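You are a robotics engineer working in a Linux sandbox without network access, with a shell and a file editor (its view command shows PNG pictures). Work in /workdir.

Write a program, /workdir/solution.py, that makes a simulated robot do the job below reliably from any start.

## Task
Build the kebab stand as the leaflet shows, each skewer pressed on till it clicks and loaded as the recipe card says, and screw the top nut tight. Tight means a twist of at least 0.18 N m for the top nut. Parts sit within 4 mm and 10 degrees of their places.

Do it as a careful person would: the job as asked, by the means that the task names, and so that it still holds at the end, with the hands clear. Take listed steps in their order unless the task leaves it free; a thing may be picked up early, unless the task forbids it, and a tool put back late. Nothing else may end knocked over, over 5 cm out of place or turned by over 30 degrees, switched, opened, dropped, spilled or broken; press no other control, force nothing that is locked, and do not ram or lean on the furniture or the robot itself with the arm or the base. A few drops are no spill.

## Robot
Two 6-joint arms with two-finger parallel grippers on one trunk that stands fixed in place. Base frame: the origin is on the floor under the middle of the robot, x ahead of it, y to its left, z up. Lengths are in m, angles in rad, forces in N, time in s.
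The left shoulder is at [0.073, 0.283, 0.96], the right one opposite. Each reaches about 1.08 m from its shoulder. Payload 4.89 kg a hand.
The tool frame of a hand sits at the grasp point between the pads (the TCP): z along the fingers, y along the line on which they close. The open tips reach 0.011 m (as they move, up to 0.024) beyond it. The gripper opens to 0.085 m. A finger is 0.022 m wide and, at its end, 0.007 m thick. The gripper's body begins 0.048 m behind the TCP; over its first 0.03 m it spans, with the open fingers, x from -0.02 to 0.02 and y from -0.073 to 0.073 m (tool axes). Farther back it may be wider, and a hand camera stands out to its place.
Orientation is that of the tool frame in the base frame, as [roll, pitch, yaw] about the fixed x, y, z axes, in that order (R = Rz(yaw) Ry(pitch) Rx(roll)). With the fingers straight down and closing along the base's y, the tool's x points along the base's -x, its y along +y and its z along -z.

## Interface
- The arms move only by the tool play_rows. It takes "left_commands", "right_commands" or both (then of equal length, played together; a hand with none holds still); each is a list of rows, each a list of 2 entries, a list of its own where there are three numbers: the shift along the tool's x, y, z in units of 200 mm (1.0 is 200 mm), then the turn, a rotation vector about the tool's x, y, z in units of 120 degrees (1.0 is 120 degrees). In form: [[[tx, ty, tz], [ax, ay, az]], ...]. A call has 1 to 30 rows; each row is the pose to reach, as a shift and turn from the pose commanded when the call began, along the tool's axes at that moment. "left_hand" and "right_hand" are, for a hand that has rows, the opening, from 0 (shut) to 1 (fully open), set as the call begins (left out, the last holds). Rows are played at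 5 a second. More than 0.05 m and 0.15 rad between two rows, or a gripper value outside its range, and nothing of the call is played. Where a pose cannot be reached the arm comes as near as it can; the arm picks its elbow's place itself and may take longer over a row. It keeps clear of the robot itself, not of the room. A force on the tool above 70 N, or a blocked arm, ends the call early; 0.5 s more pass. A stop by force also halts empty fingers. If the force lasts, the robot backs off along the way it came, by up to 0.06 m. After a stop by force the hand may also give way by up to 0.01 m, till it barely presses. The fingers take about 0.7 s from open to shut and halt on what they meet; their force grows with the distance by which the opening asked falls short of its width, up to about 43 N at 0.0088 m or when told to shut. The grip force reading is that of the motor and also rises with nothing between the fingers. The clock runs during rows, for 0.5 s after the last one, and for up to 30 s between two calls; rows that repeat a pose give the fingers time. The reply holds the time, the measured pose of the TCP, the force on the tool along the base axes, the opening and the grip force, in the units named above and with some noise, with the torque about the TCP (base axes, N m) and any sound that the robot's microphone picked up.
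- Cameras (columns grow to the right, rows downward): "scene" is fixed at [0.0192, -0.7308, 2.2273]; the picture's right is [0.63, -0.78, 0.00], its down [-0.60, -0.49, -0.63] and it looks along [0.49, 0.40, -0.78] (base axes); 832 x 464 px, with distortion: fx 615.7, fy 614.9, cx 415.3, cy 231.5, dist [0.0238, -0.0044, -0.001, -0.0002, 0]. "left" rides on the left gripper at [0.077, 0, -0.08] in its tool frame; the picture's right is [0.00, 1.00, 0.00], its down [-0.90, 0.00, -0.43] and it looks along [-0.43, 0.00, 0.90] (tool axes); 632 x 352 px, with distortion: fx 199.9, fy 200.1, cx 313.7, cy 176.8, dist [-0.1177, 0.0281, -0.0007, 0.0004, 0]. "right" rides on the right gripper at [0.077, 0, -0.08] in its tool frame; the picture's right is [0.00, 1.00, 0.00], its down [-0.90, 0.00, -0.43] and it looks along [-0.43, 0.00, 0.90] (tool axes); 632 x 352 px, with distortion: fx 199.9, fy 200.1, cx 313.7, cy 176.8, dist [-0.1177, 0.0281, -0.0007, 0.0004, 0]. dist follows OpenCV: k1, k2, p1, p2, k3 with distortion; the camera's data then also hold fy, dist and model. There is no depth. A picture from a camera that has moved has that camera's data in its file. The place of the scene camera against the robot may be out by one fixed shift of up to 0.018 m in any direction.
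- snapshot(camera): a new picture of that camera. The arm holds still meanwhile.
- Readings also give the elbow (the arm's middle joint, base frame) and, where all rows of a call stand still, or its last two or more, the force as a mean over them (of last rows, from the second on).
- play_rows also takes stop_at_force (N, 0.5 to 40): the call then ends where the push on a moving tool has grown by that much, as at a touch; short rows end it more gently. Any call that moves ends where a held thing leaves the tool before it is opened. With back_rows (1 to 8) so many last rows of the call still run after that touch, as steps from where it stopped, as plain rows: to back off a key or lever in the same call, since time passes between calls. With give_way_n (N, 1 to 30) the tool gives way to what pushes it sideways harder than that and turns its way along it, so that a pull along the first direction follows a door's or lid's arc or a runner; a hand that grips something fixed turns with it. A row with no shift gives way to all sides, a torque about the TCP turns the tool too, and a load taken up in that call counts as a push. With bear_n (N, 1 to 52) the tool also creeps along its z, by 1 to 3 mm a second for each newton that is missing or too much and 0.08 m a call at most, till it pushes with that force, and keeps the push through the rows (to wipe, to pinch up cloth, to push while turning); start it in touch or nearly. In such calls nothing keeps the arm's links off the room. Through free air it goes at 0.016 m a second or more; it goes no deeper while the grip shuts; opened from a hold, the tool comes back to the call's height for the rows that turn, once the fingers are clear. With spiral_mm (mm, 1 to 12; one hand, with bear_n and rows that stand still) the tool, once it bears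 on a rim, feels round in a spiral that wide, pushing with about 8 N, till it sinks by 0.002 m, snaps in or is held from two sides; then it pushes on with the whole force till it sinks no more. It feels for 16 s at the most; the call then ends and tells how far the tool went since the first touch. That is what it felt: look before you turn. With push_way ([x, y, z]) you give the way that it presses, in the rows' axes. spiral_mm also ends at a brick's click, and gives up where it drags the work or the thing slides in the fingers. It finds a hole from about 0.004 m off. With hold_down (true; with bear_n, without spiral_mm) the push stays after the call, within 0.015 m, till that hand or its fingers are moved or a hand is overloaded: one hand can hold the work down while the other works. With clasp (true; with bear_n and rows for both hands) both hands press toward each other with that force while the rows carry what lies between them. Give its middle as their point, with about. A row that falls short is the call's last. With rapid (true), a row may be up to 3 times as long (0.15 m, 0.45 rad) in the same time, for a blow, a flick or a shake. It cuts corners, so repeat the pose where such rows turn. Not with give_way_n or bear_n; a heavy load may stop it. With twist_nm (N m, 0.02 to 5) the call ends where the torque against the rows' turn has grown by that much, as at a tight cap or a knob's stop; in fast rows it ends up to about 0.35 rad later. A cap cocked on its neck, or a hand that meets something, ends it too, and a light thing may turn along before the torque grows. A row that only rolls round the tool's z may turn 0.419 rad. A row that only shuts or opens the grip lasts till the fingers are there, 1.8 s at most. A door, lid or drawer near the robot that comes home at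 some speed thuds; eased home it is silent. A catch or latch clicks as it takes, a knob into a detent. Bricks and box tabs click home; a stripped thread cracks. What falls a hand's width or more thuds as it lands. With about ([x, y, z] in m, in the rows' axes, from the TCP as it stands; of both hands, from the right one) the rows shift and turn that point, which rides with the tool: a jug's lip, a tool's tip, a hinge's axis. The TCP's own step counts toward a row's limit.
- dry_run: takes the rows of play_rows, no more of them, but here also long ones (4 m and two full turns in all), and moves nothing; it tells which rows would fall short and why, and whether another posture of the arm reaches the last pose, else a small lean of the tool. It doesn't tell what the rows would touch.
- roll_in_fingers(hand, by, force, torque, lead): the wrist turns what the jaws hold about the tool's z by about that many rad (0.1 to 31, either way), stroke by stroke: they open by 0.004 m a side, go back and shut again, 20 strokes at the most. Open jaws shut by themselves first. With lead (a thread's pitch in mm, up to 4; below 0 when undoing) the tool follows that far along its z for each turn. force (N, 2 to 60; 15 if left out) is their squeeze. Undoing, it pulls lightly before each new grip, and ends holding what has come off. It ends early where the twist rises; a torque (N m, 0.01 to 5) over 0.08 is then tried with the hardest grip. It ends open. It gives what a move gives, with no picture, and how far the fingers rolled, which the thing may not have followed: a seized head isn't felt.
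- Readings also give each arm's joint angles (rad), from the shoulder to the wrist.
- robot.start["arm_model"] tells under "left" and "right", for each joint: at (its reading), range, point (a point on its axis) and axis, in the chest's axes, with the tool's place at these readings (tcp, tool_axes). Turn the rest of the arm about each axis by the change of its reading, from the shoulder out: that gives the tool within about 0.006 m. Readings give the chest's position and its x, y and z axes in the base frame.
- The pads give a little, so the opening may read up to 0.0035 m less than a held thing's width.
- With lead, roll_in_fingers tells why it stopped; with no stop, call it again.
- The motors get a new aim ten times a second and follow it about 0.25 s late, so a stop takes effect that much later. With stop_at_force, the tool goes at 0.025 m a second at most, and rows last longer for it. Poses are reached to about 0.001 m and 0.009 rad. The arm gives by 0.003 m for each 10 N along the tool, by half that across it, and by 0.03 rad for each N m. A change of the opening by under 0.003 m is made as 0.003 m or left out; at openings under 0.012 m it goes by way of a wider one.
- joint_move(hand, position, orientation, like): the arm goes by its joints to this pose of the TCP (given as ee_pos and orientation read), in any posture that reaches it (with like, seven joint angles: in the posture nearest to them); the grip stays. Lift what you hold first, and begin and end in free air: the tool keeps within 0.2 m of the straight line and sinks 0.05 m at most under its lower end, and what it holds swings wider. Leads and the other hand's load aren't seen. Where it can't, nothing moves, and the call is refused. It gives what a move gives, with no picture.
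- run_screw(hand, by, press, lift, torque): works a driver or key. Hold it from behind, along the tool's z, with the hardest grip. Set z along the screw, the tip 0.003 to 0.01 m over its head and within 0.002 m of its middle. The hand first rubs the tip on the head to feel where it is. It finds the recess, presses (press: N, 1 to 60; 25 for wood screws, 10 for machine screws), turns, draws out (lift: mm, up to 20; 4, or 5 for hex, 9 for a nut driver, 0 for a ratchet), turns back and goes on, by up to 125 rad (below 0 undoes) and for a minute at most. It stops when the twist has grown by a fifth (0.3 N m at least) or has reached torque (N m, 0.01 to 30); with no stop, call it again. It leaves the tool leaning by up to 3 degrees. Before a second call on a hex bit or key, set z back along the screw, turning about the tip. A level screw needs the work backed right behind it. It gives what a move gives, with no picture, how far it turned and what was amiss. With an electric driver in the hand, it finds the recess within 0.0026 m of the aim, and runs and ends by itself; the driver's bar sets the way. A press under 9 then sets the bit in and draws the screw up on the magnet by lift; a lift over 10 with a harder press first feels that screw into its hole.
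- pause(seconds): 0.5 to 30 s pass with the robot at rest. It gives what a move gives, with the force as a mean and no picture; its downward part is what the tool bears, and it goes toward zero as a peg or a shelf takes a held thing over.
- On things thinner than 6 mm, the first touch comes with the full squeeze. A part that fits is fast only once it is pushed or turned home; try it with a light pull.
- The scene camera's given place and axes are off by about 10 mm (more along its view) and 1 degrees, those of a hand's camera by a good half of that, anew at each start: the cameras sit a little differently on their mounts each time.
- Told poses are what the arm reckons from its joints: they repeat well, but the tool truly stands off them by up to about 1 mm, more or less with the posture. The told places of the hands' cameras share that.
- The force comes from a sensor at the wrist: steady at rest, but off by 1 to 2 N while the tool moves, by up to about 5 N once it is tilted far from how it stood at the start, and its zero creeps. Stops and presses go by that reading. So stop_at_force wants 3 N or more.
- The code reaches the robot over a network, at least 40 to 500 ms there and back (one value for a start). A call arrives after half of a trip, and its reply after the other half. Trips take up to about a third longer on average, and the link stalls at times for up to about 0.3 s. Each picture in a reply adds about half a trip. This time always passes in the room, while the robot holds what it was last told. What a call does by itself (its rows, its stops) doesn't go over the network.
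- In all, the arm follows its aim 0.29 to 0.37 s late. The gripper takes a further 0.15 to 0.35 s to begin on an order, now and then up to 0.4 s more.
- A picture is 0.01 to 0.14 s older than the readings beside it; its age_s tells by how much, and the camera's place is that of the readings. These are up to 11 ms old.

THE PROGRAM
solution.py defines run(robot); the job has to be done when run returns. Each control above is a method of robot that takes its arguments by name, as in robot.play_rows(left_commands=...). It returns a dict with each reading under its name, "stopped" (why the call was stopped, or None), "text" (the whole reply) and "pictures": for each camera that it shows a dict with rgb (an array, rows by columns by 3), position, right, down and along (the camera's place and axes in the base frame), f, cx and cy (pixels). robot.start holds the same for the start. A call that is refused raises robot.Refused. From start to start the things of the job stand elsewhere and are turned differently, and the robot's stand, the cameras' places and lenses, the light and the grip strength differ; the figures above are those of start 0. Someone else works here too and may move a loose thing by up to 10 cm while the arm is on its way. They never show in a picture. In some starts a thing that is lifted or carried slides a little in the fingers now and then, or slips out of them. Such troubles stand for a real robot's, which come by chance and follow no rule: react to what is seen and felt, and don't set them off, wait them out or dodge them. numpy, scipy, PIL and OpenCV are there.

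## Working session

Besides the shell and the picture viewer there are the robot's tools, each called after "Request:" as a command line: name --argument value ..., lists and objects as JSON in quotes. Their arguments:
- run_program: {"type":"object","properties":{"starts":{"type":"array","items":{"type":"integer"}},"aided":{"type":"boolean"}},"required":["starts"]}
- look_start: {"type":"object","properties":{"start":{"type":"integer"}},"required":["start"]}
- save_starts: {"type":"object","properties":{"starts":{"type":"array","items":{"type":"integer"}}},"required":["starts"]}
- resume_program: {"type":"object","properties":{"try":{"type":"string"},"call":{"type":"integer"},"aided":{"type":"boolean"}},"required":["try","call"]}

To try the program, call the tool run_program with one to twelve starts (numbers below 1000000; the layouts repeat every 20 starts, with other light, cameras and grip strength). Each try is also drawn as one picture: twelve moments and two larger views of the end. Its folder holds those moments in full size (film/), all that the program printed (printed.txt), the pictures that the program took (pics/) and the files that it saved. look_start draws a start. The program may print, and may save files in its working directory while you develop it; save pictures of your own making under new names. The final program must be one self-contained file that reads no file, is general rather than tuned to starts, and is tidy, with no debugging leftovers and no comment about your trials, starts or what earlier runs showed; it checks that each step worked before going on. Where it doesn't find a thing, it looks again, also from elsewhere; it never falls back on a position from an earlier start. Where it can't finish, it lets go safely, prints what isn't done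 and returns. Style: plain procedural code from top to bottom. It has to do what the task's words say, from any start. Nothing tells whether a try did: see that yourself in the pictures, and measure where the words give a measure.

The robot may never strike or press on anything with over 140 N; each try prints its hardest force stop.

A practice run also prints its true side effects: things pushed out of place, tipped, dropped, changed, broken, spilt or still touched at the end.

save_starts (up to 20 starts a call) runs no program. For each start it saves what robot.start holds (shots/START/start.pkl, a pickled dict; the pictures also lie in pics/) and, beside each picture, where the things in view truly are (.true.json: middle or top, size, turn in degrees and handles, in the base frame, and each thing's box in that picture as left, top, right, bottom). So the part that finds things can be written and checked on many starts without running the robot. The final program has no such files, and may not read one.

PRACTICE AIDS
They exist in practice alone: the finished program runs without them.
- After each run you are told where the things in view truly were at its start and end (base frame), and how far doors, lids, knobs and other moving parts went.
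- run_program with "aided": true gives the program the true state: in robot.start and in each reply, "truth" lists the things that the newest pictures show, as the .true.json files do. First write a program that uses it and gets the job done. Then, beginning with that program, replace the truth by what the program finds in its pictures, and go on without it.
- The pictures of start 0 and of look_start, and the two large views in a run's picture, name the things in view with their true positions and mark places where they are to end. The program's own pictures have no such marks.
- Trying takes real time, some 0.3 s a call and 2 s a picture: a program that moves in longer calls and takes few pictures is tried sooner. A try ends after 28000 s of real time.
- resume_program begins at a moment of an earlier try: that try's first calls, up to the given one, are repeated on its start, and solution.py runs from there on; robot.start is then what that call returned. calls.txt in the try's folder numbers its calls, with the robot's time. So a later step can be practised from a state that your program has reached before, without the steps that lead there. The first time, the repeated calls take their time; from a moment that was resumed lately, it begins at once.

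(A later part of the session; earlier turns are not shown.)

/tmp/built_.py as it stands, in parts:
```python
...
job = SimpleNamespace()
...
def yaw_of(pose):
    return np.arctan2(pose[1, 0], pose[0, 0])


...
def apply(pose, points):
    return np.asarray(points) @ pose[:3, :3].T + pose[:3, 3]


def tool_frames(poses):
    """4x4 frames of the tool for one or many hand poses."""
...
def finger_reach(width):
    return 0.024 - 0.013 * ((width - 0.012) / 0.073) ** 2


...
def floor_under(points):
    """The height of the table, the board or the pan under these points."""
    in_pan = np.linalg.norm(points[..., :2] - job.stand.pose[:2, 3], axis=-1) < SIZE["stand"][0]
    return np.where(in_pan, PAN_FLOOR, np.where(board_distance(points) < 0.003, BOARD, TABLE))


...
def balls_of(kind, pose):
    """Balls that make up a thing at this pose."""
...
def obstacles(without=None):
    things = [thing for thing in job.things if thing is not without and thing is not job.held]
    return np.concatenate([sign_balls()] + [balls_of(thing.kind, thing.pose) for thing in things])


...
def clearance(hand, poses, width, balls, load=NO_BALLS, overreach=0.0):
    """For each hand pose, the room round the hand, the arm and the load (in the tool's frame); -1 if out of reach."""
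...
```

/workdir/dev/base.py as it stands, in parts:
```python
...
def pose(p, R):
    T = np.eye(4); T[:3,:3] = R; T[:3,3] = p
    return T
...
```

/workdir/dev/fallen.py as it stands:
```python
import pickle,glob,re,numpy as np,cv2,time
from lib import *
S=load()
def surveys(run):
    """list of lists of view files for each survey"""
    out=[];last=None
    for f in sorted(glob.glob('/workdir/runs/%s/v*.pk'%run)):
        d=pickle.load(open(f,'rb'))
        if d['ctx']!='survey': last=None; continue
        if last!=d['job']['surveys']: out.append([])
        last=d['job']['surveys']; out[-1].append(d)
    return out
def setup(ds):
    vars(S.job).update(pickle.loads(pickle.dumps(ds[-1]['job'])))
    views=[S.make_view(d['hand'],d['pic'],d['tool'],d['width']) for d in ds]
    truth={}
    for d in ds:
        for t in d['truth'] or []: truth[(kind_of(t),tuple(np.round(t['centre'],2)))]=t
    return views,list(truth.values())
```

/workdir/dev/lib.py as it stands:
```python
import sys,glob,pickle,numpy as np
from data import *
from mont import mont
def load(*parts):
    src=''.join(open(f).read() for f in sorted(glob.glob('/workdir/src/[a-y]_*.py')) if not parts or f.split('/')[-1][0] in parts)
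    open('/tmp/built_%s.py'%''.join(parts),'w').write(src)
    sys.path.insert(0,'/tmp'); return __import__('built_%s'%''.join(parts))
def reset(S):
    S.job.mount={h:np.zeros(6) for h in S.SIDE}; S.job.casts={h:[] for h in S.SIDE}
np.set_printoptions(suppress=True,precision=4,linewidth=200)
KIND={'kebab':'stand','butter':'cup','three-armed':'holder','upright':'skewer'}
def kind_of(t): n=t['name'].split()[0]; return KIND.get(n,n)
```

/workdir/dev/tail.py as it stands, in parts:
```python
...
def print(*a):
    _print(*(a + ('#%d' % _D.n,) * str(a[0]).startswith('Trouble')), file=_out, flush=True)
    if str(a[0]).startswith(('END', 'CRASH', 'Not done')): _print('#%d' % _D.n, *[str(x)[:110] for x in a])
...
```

Request:
run_program --starts '[1001,1004,1009,1015,1022,1038]' --aided true

```text
start 1001: the program ran to its end; ended at 973 s after 377 calls; force stops 0; side effects: none; picture: runs/037_start1001/film.png
truly, at the start (base frame, m): kebab stand middle [0.755, -0.115, 0.826], turned -172.0 degrees; corn wheel middle [0.747, 0.297, 0.761], turned -99.0 degrees; onion round middle [0.623, 0.232, 0.753], turned -8.0 degrees; courgette round middle [0.889, 0.092, 0.757], turned -70.0 degrees; tomato chunk middle [0.936, 0.002, 0.751], turned 157.0 degrees; courgette round middle [0.843, 0.028, 0.749], turned 2.0 degrees; tomato chunk middle [0.824, 0.168, 0.759], turned -46.0 degrees; corn wheel middle [0.702, 0.046, 0.753], turned 116.0 degrees; onion round middle [0.699, 0.182, 0.756], turned -74.0 degrees; onion round middle [0.812, 0.442, 0.748], turned 171.0 degrees; courgette round middle [0.89, 0.402, 0.749], turned 162.0 degrees; tomato chunk middle [0.817, 0.25, 0.759], turned -14.0 degrees; corn wheel middle [0.693, 0.423,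 0.753], turned 75.0 degrees; three-armed holder middle [0.871, -0.362, 0.749], turned -10.0 degrees; butter cup middle [0.721, -0.58, 0.751], turned -60.0 degrees; upright skewer middle [0.707, -0.293, 0.811], turned -107.0 degrees
truly, at the end (base frame, m): kebab stand middle [0.755, -0.115, 0.826], turned -172.0 degrees; corn wheel middle [0.747, 0.297, 0.761], turned -99.0 degrees; onion round middle [0.623, 0.232, 0.753], turned -8.0 degrees; courgette round middle [0.889, 0.092, 0.757], turned -70.0 degrees; tomato chunk middle [0.936, 0.002, 0.751], turned 157.0 degrees; courgette round middle [0.843, 0.028, 0.749], turned 2.0 degrees; tomato chunk middle [0.824, 0.168, 0.759], turned -46.0 degrees; corn wheel middle [0.7, 0.04, 0.753], turned 162.0 degrees; onion round middle [0.699, 0.182, 0.756], turned -74.0 degrees; onion round middle [0.812, 0.442, 0.748], turned 171.0 degrees; courgette round middle [0.89, 0.402, 0.749], turned 162.0 degrees; tomato chunk middle [0.817, 0.25, 0.759], turned -14.0 degrees; corn wheel middle [0.693, 0.423, 0.753], turned 75.0 degrees; three-armed holder middle [0.871, -0.362, 0.749], turned -10.0 degrees; butter cup middle [0.721, -0.58, 0.751], turned -60.0 degrees; upright skewer middle [0.707, -0.293, 0.811], turned -107.0 degrees
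#377 END real 1445 ske0 nut0 cor0

start 1004: the program ran to its end; ended at 715 s after 245 calls; force stops 0; side effects: none; picture: runs/037_start1004/film.png
truly, at the start (base frame, m): kebab stand middle [0.777, -0.019, 0.826], turned -5.0 degrees; corn wheel middle [0.57, 0.02, 0.753], turned 116.0 degrees; onion round middle [0.785, 0.489, 0.748], turned 90.0 degrees; courgette round middle [0.855, 0.277, 0.757], turned -109.0 degrees; tomato chunk middle [0.763, 0.272, 0.759], turned 111.0 degrees; courgette round middle [0.724, 0.188, 0.757], turned -115.0 degrees; tomato chunk middle [0.953, 0.19, 0.751], turned -134.0 degrees; corn wheel middle [0.6, 0.352, 0.761], turned -100.0 degrees; onion round middle [0.574, 0.214, 0.756], turned -91.0 degrees; onion round middle [0.602, 0.273, 0.756], turned 94.0 degrees; courgette round middle [0.753, 0.372, 0.757], turned 98.0 degrees; tomato chunk middle [0.963, 0.365, 0.751], turned -35.0 degrees; corn wheel middle [0.706, 0.491, 0.753], turned -111.0 degrees; three-armed holder middle [0.797, -0.211, 0.749], turned 111.0 degrees; butter cup middle [0.868, -0.357, 0.751], turned -49.0 degrees; upright skewer middle [0.608, -0.182, 0.811], turned -67.0 degrees
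truly, at the end (base frame, m): kebab stand middle [0.777, -0.019, 0.826], turned -5.0 degrees; corn wheel middle [0.57, 0.02, 0.753], turned 116.0 degrees; onion round middle [0.785, 0.489, 0.748], turned 90.0 degrees; courgette round middle [0.855, 0.277, 0.757], turned -109.0 degrees; tomato chunk middle [0.763, 0.272, 0.759], turned 111.0 degrees; courgette round middle [0.724, 0.188, 0.757], turned -115.0 degrees; tomato chunk middle [0.953, 0.19, 0.751], turned -134.0 degrees; onion round middle [0.574, 0.214, 0.756], turned -91.0 degrees; onion round middle [0.602, 0.273, 0.756], turned 94.0 degrees; courgette round middle [0.753, 0.372, 0.757], turned 98.0 degrees; tomato chunk middle [0.963, 0.365, 0.751], turned -35.0 degrees; corn wheel middle [0.706, 0.491, 0.753], turned -111.0 degrees; three-armed holder middle [0.797, -0.211, 0.749], turned 111.0 degrees; butter cup middle [0.868, -0.357, 0.751], turned -49.0 degrees; upright skewer middle [0.608, -0.182, 0.811], turned -67.0 degrees; upright skewer middle [0.627, -0.228, 0.811], turned -67.0 degrees
#245 END real 1550 skeFAIL

start 1009: the program ran to its end; ended at 667 s after 231 calls; force stops 0; side effects: none; picture: runs/037_start1009/film.png
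truly, at the start (base frame, m): kebab stand middle [0.74, -0.15, 0.826], turned -90.0 degrees; corn wheel middle [0.595, -0.183, 0.753], turned 10.0 degrees; onion round middle [0.888, -0.102, 0.748], turned -93.0 degrees; courgette round middle [0.874, 0.075, 0.757], turned 136.0 degrees; tomato chunk middle [0.823, 0.351, 0.751], turned 126.0 degrees; courgette round middle [0.788, 0.193, 0.757], turned 83.0 degrees; tomato chunk middle [0.609, -0.024, 0.751], turned -65.0 degrees; corn wheel middle [0.579, 0.219, 0.758], turned -6.0 degrees; onion round middle [0.696, 0.363, 0.748], turned -169.0 degrees; onion round middle [0.916, 0.34, 0.748], turned 104.0 degrees; courgette round middle [0.621, 0.108, 0.757], turned -98.0 degrees; tomato chunk middle [0.888, -0.019, 0.751], turned -45.0 degrees; corn wheel middle [0.585, 0.297, 0.759], turned 104.0 degrees; three-armed holder middle [0.59, -0.571, 0.749], turned 158.0 degrees; butter cup middle [0.738, -0.433, 0.751], turned -161.0 degrees; upright skewer middle [0.605, -0.345, 0.811], turned -96.0 degrees
truly, at the end (base frame, m): kebab stand middle [0.74, -0.15, 0.826], turned -90.0 degrees; corn wheel middle [0.595, -0.183, 0.753], turned 10.0 degrees; onion round middle [0.888, -0.102, 0.748], turned -93.0 degrees; courgette round middle [0.874, 0.075, 0.757], turned 136.0 degrees; tomato chunk middle [0.823, 0.351, 0.751], turned 126.0 degrees; courgette round middle [0.788, 0.193, 0.757], turned 83.0 degrees; tomato chunk middle [0.609, -0.024, 0.751], turned -65.0 degrees; corn wheel middle [0.579, 0.219, 0.758], turned -6.0 degrees; onion round middle [0.696, 0.363, 0.748], turned -169.0 degrees; onion round middle [0.916, 0.34, 0.748], turned 104.0 degrees; courgette round middle [0.621, 0.108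, 0.757], turned -98.0 degrees; tomato chunk middle [0.888, -0.019, 0.751], turned -45.0 degrees; corn wheel middle [0.585, 0.297, 0.759], turned 104.0 degrees; three-armed holder middle [0.59, -0.571, 0.749], turned 158.0 degrees; butter cup middle [0.738, -0.433, 0.751], turned -161.0 degrees; upright skewer middle [0.605, -0.345, 0.811], turned -96.0 degrees
#231 END real 1524 skeFAIL

start 1015: the program ran to its end; ended at 995 s after 363 calls; force stops 0; side effects: none; picture: runs/037_start1015/film.png
truly, at the start (base frame, m): kebab stand middle [0.891, -0.166, 0.826], turned 171.0 degrees; corn wheel middle [0.705, 0.331, 0.753], turned 130.0 degrees; onion round middle [0.81, -0.009, 0.748], turned -54.0 degrees; courgette round middle [0.949, 0.06, 0.757], turned -48.0 degrees; tomato chunk middle [0.878, 0.349, 0.751], turned 91.0 degrees; courgette round middle [0.89, -0.013, 0.749], turned 97.0 degrees; tomato chunk middle [0.685, 0.251, 0.757], turned 15.0 degrees; corn wheel middle [0.705, -0.078, 0.753], turned -41.0 degrees; onion round middle [0.715, 0.016, 0.753], turned -50.0 degrees; onion round middle [0.793, 0.34, 0.748], turned 76.0 degrees; courgette round middle [1.041, 0.265, 0.749], turned -96.0 degrees; tomato chunk middle [1.055, 0.342, 0.751], turned 151.0 degrees; corn wheel middle [0.868, 0.279, 0.761], turned 85.0 degrees; three-armed holder middle [0.864, -0.397, 0.749], turned 116.0 degrees; butter cup middle [0.836, -0.52, 0.751], turned 46.0 degrees; upright skewer middle [0.714, -0.308, 0.811], turned -95.0 degrees
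truly, at the end (base frame, m): kebab stand middle [0.891, -0.166, 0.826], turned 171.0 degrees; corn wheel middle [0.705, 0.331, 0.753], turned 130.0 degrees; onion round middle [0.81, -0.009, 0.748], turned -54.0 degrees; courgette round middle [0.949, 0.06, 0.757], turned -48.0 degrees; tomato chunk middle [0.878, 0.349, 0.751], turned 91.0 degrees; courgette round middle [0.89, -0.013, 0.749], turned 97.0 degrees; tomato chunk middle [0.685, 0.251, 0.757], turned 15.0 degrees; corn wheel middle [0.771, -0.1, 0.753], turned -54.0 degrees; onion round middle [0.715, 0.016, 0.753], turned -50.0 degrees; onion round middle [0.793, 0.34, 0.748], turned 76.0 degrees; courgette round middle [1.041, 0.265, 0.749], turned -96.0 degrees; tomato chunk middle [1.055, 0.342, 0.751], turned 151.0 degrees; corn wheel middle [0.868, 0.279, 0.761], turned 85.0 degrees; three-armed holder middle [0.864, -0.397, 0.749], turned 116.0 degrees; butter cup middle [0.836, -0.52, 0.751], turned 46.0 degrees; upright skewer middle [0.714, -0.308, 0.811], turned -95.0 degrees
#363 END real 1654 ske2 nut0 cor1

start 1022: the program ran to its end; ended at 912 s after 334 calls; force stops 0; side effects: none; picture: runs/037_start1022/film.png
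truly, at the start (base frame, m): kebab stand middle [0.84, -0.1, 0.826], turned -90.0 degrees; corn wheel middle [0.693, 0.105, 0.759], turned -54.0 degrees; onion round middle [0.875, 0.067, 0.756], turned 4.0 degrees; courgette round middle [0.696, 0.204, 0.754], turned 94.0 degrees; tomato chunk middle [0.995, -0.167, 0.751], turned -85.0 degrees; courgette round middle [1.009, 0.269, 0.757], turned -76.0 degrees; tomato chunk middle [0.991, -0.106, 0.751], turned 170.0 degrees; corn wheel middle [0.703, -0.008, 0.753], turned 171.0 degrees; onion round middle [0.779, 0.145, 0.756], turned -167.0 degrees; onion round middle [0.996, 0.174, 0.756], turned 142.0 degrees; courgette round middle [0.86, 0.409, 0.749], turned 163.0 degrees; tomato chunk middle [0.897, 0.284, 0.759], turned -13.0 degrees; corn wheel middle [0.728, 0.327, 0.761], turned 60.0 degrees; three-armed holder middle [0.915, -0.38, 0.749], turned 66.0 degrees; butter cup middle [0.825, -0.583, 0.751], turned 87.0 degrees; upright skewer middle [0.698, -0.289, 0.811], turned -80.0 degrees
truly, at the end (base frame, m): kebab stand middle [0.84, -0.1, 0.826], turned -90.0 degrees; corn wheel middle [0.693, 0.105, 0.759], turned -54.0 degrees; onion round middle [0.875, 0.067, 0.756], turned 4.0 degrees; courgette round middle [0.696, 0.204, 0.754], turned 94.0 degrees; tomato chunk middle [0.995, -0.167, 0.751], turned -85.0 degrees; courgette round middle [1.009, 0.269, 0.757], turned -76.0 degrees; tomato chunk middle [0.991, -0.106, 0.751], turned 170.0 degrees; corn wheel middle [0.72, -0.089, 0.753], turned 161.0 degrees; onion round middle [0.779, 0.145, 0.756], turned -167.0 degrees; onion round middle [0.996, 0.174, 0.756], turned 142.0 degrees; courgette round middle [0.86, 0.409, 0.749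], turned 163.0 degrees; tomato chunk middle [0.897, 0.284, 0.759], turned -13.0 degrees; corn wheel middle [0.728, 0.327, 0.761], turned 60.0 degrees; three-armed holder middle [0.915, -0.38, 0.749], turned 66.0 degrees; butter cup middle [0.825, -0.583, 0.751], turned 87.0 degrees; upright skewer middle [0.698, -0.289, 0.811], turned -80.0 degrees
#334 END real 1387 ske0 nut1 cor0

start 1038: the program ran to its end; ended at 649 s after 226 calls; force stops 0; side effects: none; picture: runs/037_start1038/film.png
truly, at the start (base frame, m): kebab stand middle [0.84, -0.15, 0.826], turned -90.0 degrees; corn wheel middle [0.988, -0.046, 0.753], turned -152.0 degrees; onion round middle [0.696, -0.075, 0.748], turned 165.0 degrees; courgette round middle [1.013, -0.177, 0.749], turned 110.0 degrees; tomato chunk middle [0.908, 0.071, 0.759], turned 137.0 degrees; courgette round middle [1.02, 0.296, 0.749], turned 9.0 degrees; tomato chunk middle [1.019, 0.044, 0.751], turned -6.0 degrees; corn wheel middle [0.728, 0.162, 0.761], turned -43.0 degrees; onion round middle [0.711, 0.36, 0.748], turned 102.0 degrees; onion round middle [0.794, 0.333, 0.748], turned -126.0 degrees; courgette round middle [0.887, 0.344, 0.749], turned -16.0 degrees; tomato chunk middle [0.839, 0.086, 0.759], turned 138.0 degrees; corn wheel middle [0.685, 0.25, 0.76], turned 20.0 degrees; three-armed holder middle [0.951, -0.382, 0.749], turned -114.0 degrees; butter cup middle [0.832, -0.437, 0.751], turned -28.0 degrees; upright skewer middle [0.701, -0.346, 0.811], turned -94.0 degrees
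truly, at the end (base frame, m): kebab stand middle [0.84, -0.15, 0.826], turned -90.0 degrees; corn wheel middle [0.988, -0.046, 0.753], turned -152.0 degrees; onion round middle [0.696, -0.075, 0.748], turned 165.0 degrees; courgette round middle [1.013, -0.177, 0.749], turned 110.0 degrees; tomato chunk middle [0.908, 0.071, 0.759], turned 137.0 degrees; courgette round middle [1.02, 0.296, 0.749], turned 9.0 degrees; tomato chunk middle [1.019, 0.044, 0.751], turned -6.0 degrees; corn wheel middle [0.728, 0.162, 0.761], turned -43.0 degrees; onion round middle [0.711, 0.36, 0.748], turned 102.0 degrees; onion round middle [0.794, 0.333, 0.748], turned -126.0 degrees; courgette round middle [0.887, 0.344, 0.749], turned -16.0 degrees; tomato chunk middle [0.839, 0.086, 0.759], turned 138.0 degrees; corn wheel middle [0.685, 0.25, 0.76], turned 20.0 degrees; three-armed holder middle [0.951, -0.382, 0.749], turned -114.0 degrees; butter cup middle [0.832, -0.437, 0.751], turned -28.0 degrees; upright skewer middle [0.701, -0.346, 0.811], turned -94.0 degrees
#226 END real 1489 skeFAIL
```

```bash
cd /workdir; for s in 1001 1004 1009 1015 1022 1038; do echo "== $s"; grep -E "DROP|FIND|RIGHTING|^Trouble|ODD|CRASH|Error" runs/037_start$s/log.txt | cut -c1-170; done
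```

```text
== 1001
DROP skewer #58 [ 0.7411 -0.2605  1.034  -0.9946  0.    ] True
  #99 FIND skewer views 18 score 0.48 mid [ 0.712 -0.399  0.754] lean 87 az -132 err [   5.2 -105.7  -56.9] tilt 0 348s
  #115 FIND skewer views 6 score 0.69 mid [ 0.712 -0.399  0.755] lean 87 az -132 err [   5.2 -105.9  -56. ] tilt 0 16s
  #115 RIGHTING right [ 0.674 -0.441  0.768] yaw 48 tilt 45 -> yaw 70 tilt -42 at [ 0.88 -0.56] seat 0.740 cost 2.5 1s
  #143 FIND skewer views 5 score 0.34 mid [ 0.879 -0.562  0.808] lean 1 az -111 err [ 171.8 -268.9   -2.9] tilt 0 8s
DROP nut #155 [ 0.7706 -0.1485  0.9584  0.3456 -0.    ] True
  #196 FIND nut views 17 score 0.95 mid [ 0.793 -0.312  0.755] lean 180 az -74 no truth 12s
  #212 FIND nut views 6 score 1.02 mid [ 0.793 -0.312  0.754] lean 180 az -43 no truth 5s
  #212 RIGHTING right [ 0.798 -0.303  0.766] yaw 60 tilt -45 -> yaw 50 tilt 45 at [ 0.651 -0.031] seat 0.757 cost 6.9 13s
  #238 FIND nut views 5 score 0.86 mid [ 0.659 -0.02   0.757] lean 90 az 49 no truth 4s
  #238 RIGHTING left [ 0.668 -0.01   0.767] yaw 49 tilt -45 -> yaw 50 tilt 45 at [ 0.66 -0.02] seat 0.740 cost 1.5 5s
  #262 FIND nut views 5 score 0.87 mid [ 0.661 -0.018  0.753] lean 0 az 42 no truth 2s
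DROP corn #274 [ 0.7523 -0.175   0.9218 -0.8726 -0.004 ] True
ODD #280 corn [0.731, -0.146, 0.764] tilt 20 yaw 163.0 [0.741, 0.788] pan
  #317 FIND corn views 18 score 1.20 mid [ 0.731 -0.146  0.765] lean 18 az 49 err [0.1 0.2 0.6] tilt 20 11s
  #334 FIND corn views 6 score 1.29 mid [ 0.731 -0.146  0.763] lean 18 az 32 err [-0.4  0.4 -1. ] tilt 20 4s
  #334 RIGHTING right [ 0.73  -0.146  0.781] yaw 32 tilt 7 -> yaw 30 tilt 25 at [0.7  0.04] seat 0.740 cost 1.7 1s
  #363 FIND corn views 5 score 1.73 mid [0.7   0.04  0.752] lean 0 az 33 err [-0.2 -0.4 -0.5] tilt 0 3s
  #363 FIND nut views 18 score 0.80 mid [ 0.661 -0.019  0.753] lean 0 az 45 no truth 15s
  #375 FIND nut views 5 score 0.83 mid [ 0.661 -0.018  0.753] lean 0 az 121 no truth 3s
== 1004
DROP skewer #58 [ 0.7532  0.0346  0.9216  1.9166 -0.    ] True
ODD #66 skewer [0.666, -0.042, 0.76] tilt 84 yaw -30.0 [0.739, 0.782] pan
  #101 FIND skewer views 18 score 0.25 mid [ 0.666 -0.042  0.761] lean 84 az -117 err [ 57.8 139.9 -50.1] tilt 0 329s
  #115 FIND skewer views 5 score 0.29 mid [ 0.666 -0.043  0.761] lean 84 az -117 err [ 57.7 139.4 -50.2] tilt 0 27s
  #115 RIGHTING left [ 0.646 -0.082  0.78 ] yaw 63 tilt -7 -> yaw 40 tilt -2 at [0.971 0.122] seat 0.751 cost 5.7 3s
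  #135 FIND skewer views 1 score 0.56 mid [0.92  0.098 0.79 ] lean 52 az -160 err [311.9 280.1 -20.5] tilt 0 14s
  #135 RIGHTING left [0.934 0.103 0.788] yaw 20 tilt 22 -> yaw 80 tilt -30 at [0.92 0.08] seat 0.740 cost 0.7 1s
Trouble the fingers have not got the skewer #140
  #180 FIND skewer views 17 score 0.85 mid [0.924 0.08  0.747] lean 95 az -141 err [315.6 261.5 -64.1] tilt 0 212s
  #185 FIND skewer views 1 score 0.56 mid [0.921 0.099 0.792] lean 51 az -160 err [313.3 281.4 -19.1] tilt 0 14s
  #185 RIGHTING left [0.935 0.104 0.789] yaw 20 tilt 22 -> yaw 80 tilt -28 at [0.92 0.08] seat 0.740 cost 0.7 1s
Trouble the fingers have not got the skewer #190
ODD #218 skewer [0.921, 0.078, 0.747] tilt 95 yaw -48.0 [0.727, 0.768] 
  #232 FIND skewer views 18 score 0.86 mid [0.923 0.079 0.747] lean 95 az -140 err [314.9 260.9 -63.9] tilt 0 172s
  #237 FIND skewer views 1 score 0.56 mid [0.919 0.096 0.787] lean 56 az -157 err [311.2 277.6 -23.7] tilt 0 13s
  #237 RIGHTING left [0.932 0.101 0.786] yaw 23 tilt 30 -> yaw 80 tilt -26 at [0.92 0.08] seat 0.740 cost 0.8 1s
Trouble the fingers have not got the skewer #242
== 1009
DROP skewer #58 [ 0.7931 -0.1201  0.921   0.6986  0.001 ] True
ODD #66 skewer [0.772, -0.205, 0.761] tilt 83 yaw -35.0 [0.739, 0.782] pan
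  #101 FIND skewer views 18 score 0.50 mid [ 0.772 -0.204  0.762] lean 83 az -103 err [-0.2  0.7  0.5] tilt 83 340s
  #117 FIND skewer views 6 score 0.64 mid [ 0.772 -0.205  0.761] lean 84 az -103 err [166.9 139.9 -49.9] tilt 0 30s
Trouble no hand can get at the fallen skewer #117
  #156 FIND skewer views 17 score 0.47 mid [ 0.772 -0.205  0.761] lean 84 az -103 err [166.8 139.9 -49.7] tilt 0 206s
  #172 FIND skewer views 6 score 0.65 mid [ 0.772 -0.205  0.762] lean 83 az -103 err [167.2 140.5 -49.3] tilt 0 36s
Trouble no hand can get at the fallen skewer #172
  #213 FIND skewer views 18 score 0.49 mid [ 0.772 -0.204  0.762] lean 83 az -103 err [166.8 140.8 -49.2] tilt 0 207s
  #229 FIND skewer views 6 score 0.63 mid [ 0.772 -0.206  0.761] lean 84 az -104 err [166.8 139.  -49.8] tilt 0 16s
Trouble no hand can get at the fallen skewer #229
== 1015
DROP skewer #59 [ 0.8991 -0.2445  0.9215 -1.0546  0.003 ] True
ODD #65 tomato [0.685, 0.251, 0.757] tilt 27 yaw 15.0 [0.737, 0.778] 
  #102 FIND skewer views 18 score 0.55 mid [ 0.949 -0.312  0.748] lean 95 az -5 err [234.9  -3.9 -62.7] tilt 0 335s
  #109 FIND skewer views 2 score 0.60 mid [ 0.949 -0.311  0.747] lean 94 az -4 err [235.4  -3.4 -64. ] tilt 0 15s
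  #109 RIGHTING right [ 0.924 -0.31   0.766] yaw -4 tilt 0 -> yaw 0 tilt 4 at [ 0.914 -0.34 ] seat 0.751 cost 5.4 0s
  #126 FIND skewer views 1 score 0.51 mid [ 0.945 -0.348  0.806] lean 23 az -38 err [230.5 -40.2  -4.8] tilt 0 13s
  #126 RIGHTING right [ 0.937 -0.342  0.797] yaw -38 tilt 0 -> yaw -40 tilt 23 at [ 0.98 -0.34] seat 0.740 cost 0.4 0s
Trouble the fingers have not got the skewer #132
  #172 FIND skewer views 17 score 0.56 mid [ 0.979 -0.337  0.749] lean 96 az -2 err [265.2 -28.7 -62.3] tilt 0 230s
  #177 FIND skewer views 1 score 0.52 mid [ 0.944 -0.348  0.807] lean 24 az -37 err [229.8 -39.9  -4.5] tilt 0 13s
  #177 FIND courgette views 17 score 0.95 mid [1.042 0.265 0.75 ] lean 1 az -137 err [0.7 0.1 0.7] tilt 0 5s
Trouble the fallen courgette is out of reach #178
Trouble the nut is no longer where it was #223
DROP corn #278 [ 0.8211 -0.118   0.8876 -0.1776 -0.003 ] True
  #319 FIND courgette views 17 score 0.95 mid [1.042 0.265 0.75 ] lean 1 az -157 err [ 0.7 -0.1  0.6] tilt 0 5s
Trouble the fallen courgette is out of reach #320
== 1022
DROP skewer #59 [ 0.7841 -0.267   0.977   0.8257  0.086 ] True
  #100 FIND skewer views 18 score 0.33 mid [ 0.748 -0.325  0.808] lean 1 az 148 err [ 50.  -36.1  -2.8] tilt 0 331s
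  #116 FIND skewer views 6 score 0.61 mid [ 0.748 -0.325  0.807] lean 1 az 126 err [ 50.4 -36.1  -4.3] tilt 0 32s
DROP nut #130 [ 0.8401 -0.0694  0.9587  1.0456  0.002 ] True
  #171 FIND courgette views 17 score 1.08 mid [0.689 0.107 0.764] lean 1 az -75 err [ -6.6 -97.4   9.6] tilt 15 10s
  #184 FIND courgette views 6 score 1.01 mid [0.69  0.106 0.764] lean 0 az -76 err [ -5.7 -97.8   9.6] tilt 15 5s
Trouble no hand can get at the fallen courgette #184
  #227 FIND nut views 18 score 0.82 mid [ 0.828 -0.098  0.757] lean 0 az -67 no truth 10s
  #239 FIND nut views 5 score 0.98 mid [ 0.829 -0.097  0.757] lean 0 az -159 no truth 4s
  #239 RIGHTING right [ 0.826 -0.102  0.78 ] yaw 60 tilt 22 -> yaw 60 tilt 22 at [ 0.7  -0.14] seat 0.740 cost 0.7 3s
  #268 FIND nut views 6 score 0.87 mid [ 0.7   -0.141  0.754] lean 0 az 178 no truth 2s
Trouble the corn is no longer where it was #272
  #314 FIND nut views 18 score 0.63 mid [ 0.7   -0.141  0.754] lean 0 az -129 no truth 12s
  #330 FIND nut views 6 score 0.71 mid [ 0.7   -0.141  0.753] lean 0 az 40 no truth 4s
== 1038
DROP skewer #58 [ 0.7864 -0.0988  0.9651  1.7396  0.002 ] True
ODD #70 skewer [0.795, -0.134, 0.81] tilt 0 yaw -84.0 [0.744, 0.876] pan
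  #99 FIND skewer views 18 score 0.17 mid [ 0.795 -0.134  0.811] lean 1 az -29 err [ 94.4 211.7  -0.4] tilt 0 349s
  #115 FIND skewer views 6 score 0.33 mid [ 0.795 -0.134  0.812] lean 1 az 132 err [ 94.1 211.7   0.6] tilt 0 29s
  #115 RIGHTING right [ 0.793 -0.134  0.845] yaw 0 tilt 7 -> yaw 0 tilt 7 at [ 0.94 -0.52] seat 0.740 cost 0.3 2s
  #137 FIND skewer views 2 score 0.34 mid [ 0.898 -0.405  0.806] lean 8 az 43 err [-42.2 113.7  -0.1] tilt 0 12s
  #137 RIGHTING right [ 0.902 -0.401  0.867] yaw 0 tilt 0 -> yaw 0 tilt 6 at [ 0.94 -0.52] seat 0.740 cost 0.3 1s
Trouble the fingers have not got the skewer #142
  #182 FIND skewer failed score 0.09
Trouble a skewer is missing #182
  #223 FIND skewer views 18 score 0.16 mid [ 1.043 -0.697  0.806] lean 23 az 116 err [ 342.2 -350.9   -5.2] tilt 0 186s
Trouble the fallen skewer is out of reach #224
```

```bash
cd /workdir/dev; python3 zoom.py 037_start1009,103,117,0.772,-0.205,0.76,0.11; cat zoom.py | head -20
```

```text
import pickle,numpy as np,glob,sys,cv2
from lib import *
S=load()
def zoom(run,lo,hi,pt,half,count=4,px=300):
    out=[]
    for f in sorted(glob.glob('../runs/%s/v*.pk'%run)):
        n=int(f[-7:-3])
        if not lo<=n<=hi: continue
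        d=pickle.load(open(f,'rb')); vars(S.job).update(d['job']); v=S.make_view(d['hand'],d['pic'],d['tool'],d['width'])
        p=S.project(v,np.array(pt,float)[None,None]); o=S.camera(v)[0]-pt; dist=np.linalg.norm(o)
        if not S.sample(v.mask,p)[0,0]: continue
        r=int(200*half/dist)+2; c=p[0,0]; im=cv2.getRectSubPix(d['pic']['rgb'],(2*r,2*r),(float(c[0]),float(c[1])))
        out.append((dist,n,cv2.resize(im,(px,px),interpolation=cv2.INTER_CUBIC)))
    out.sort(key=lambda o:o[0]); return out[:count]
if __name__=='__main__':
    ims=[]
    for a in sys.argv[1:]:
        run,lo,hi,x,y,z,half=a.split(',')
        ims+=zoom(run,int(lo),int(hi),[float(x),float(y),float(z)],float(half))
    mont([i[2] for i in ims],4,1.0,labels=[i[1] for i in ims])
```

View /tmp/z.png

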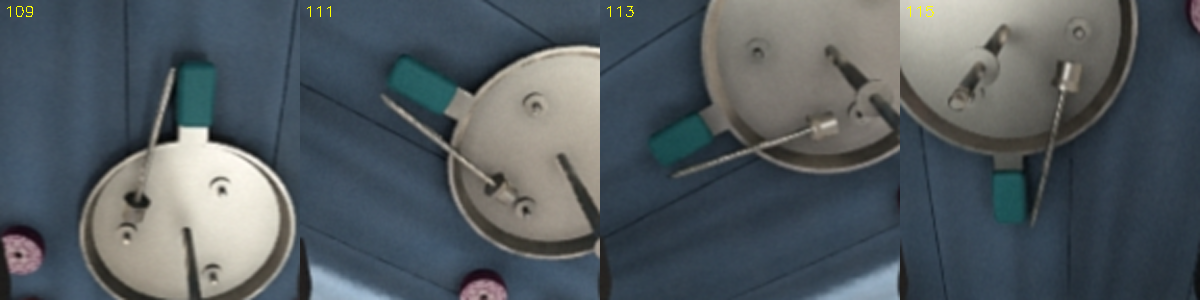

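```bash
cd /workdir/dev; cat > f6.py <<'E'
from fallen import *
d=pickle.load(open('/workdir/runs/037_start1009/v0117.pk','rb')); vars(S.job).update(d['job'])
th=[t for t in S.job.things if t.kind=='skewer'][-1]; print(th.pose[:3,3],th.pose[:3,2])
balls=S.obstacles(th); kind='skewer'
yaw=S.yaw_of(th.pose)+np.pi
for st in np.arange(0.03,0.13,0.01):
    row=[]
    for t in np.radians([-45,-30,-15,0,15,30,45]):
        p=np.array([[*S.apply(th.pose,[0,0,st]),yaw,t]]); ov=0.011*abs(np.sin(t))+(S.finger_reach(.005)-0.015)*np.cos(t)
        lift=(S.floor_under(p)+0.002+ov-p[:,2]).clip(0); lift=lift+max(ov-lift[0]-0.005,0)*1
        p[:,:3]+=np.outer(lift,S.UP)-0.015*S.tool_frames(p)[:,:3,2]
        r=[S.clearance('right',p,w,b)[0] for w,b in ((0.019,balls),(0.005,balls),(0.019,S.balls_of(kind,th.pose)))]
        row.append('%3.0f %3.0f %3.0f'%tuple(np.array(r).clip(-.099)*1000))
    print('%.2f'%st,' | '.join(row))
E
python3 f6.py
```

```text
[ 0.7862 -0.1404  0.754 ] [-0.2169 -0.9695  0.1144]
0.03  -3  -3   3 |  -9  -9   3 |  -9  -9   2 |  -1   1   1 |   0   4   1 |   1   4   2 |   0   3   5
0.04  -3  -3   6 |  -9  -9   6 |  -4  -4   6 |  -5  -1   6 |  -4  -0   6 |  -3   0   6 |  -3   1   6
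0.05  -9  -9   6 |  -9  -9   6 |  -4  -3   6 |  -5  -5   6 |  -5  -5   6 |  -5  -5   6 |  -5  -4   6
0.06  -9  -9   6 |  -9  -9   6 |  -4  -4   6 |  -5  -5   6 |  -3  -5   6 |  -1  -3   6 |  -1  -4   6
0.07  -8  -8   6 |  -3  -3   6 |  -2  -3   6 |  -4  -4   6 |  -3  -2   6 |  -3  -2   6 |  -4  -4   6
0.08  -3  -3   6 |  -2  -0   6 |  -3  -3   6 |  -3  -3   6 |  -2   2   6 |  -2   4   6 |  -0   4   6
0.09  -2   1   6 |  -1   3   6 |  -1   5   6 |  -4   2   6 |  -3   2   6 |  -2   3   6 |  -1   4   6
0.10  -3   1   6 |  -1   4   6 |  -1   4   6 |  -4   0   6 |  -3   1   6 |  -2   3   6 |  -3   2   6
0.11  -2   1   6 |  -2   3   6 |  -2   3   6 |  -4   0   6 |  -3   1   6 |  -3   1   6 |  -3   1   6
0.12  -2   0   6 |  -2   2   6 |  -2   2   6 |  -3  -0   6 |  -3  -0   6 |  -3  -0   6 |  -2   1   6
```

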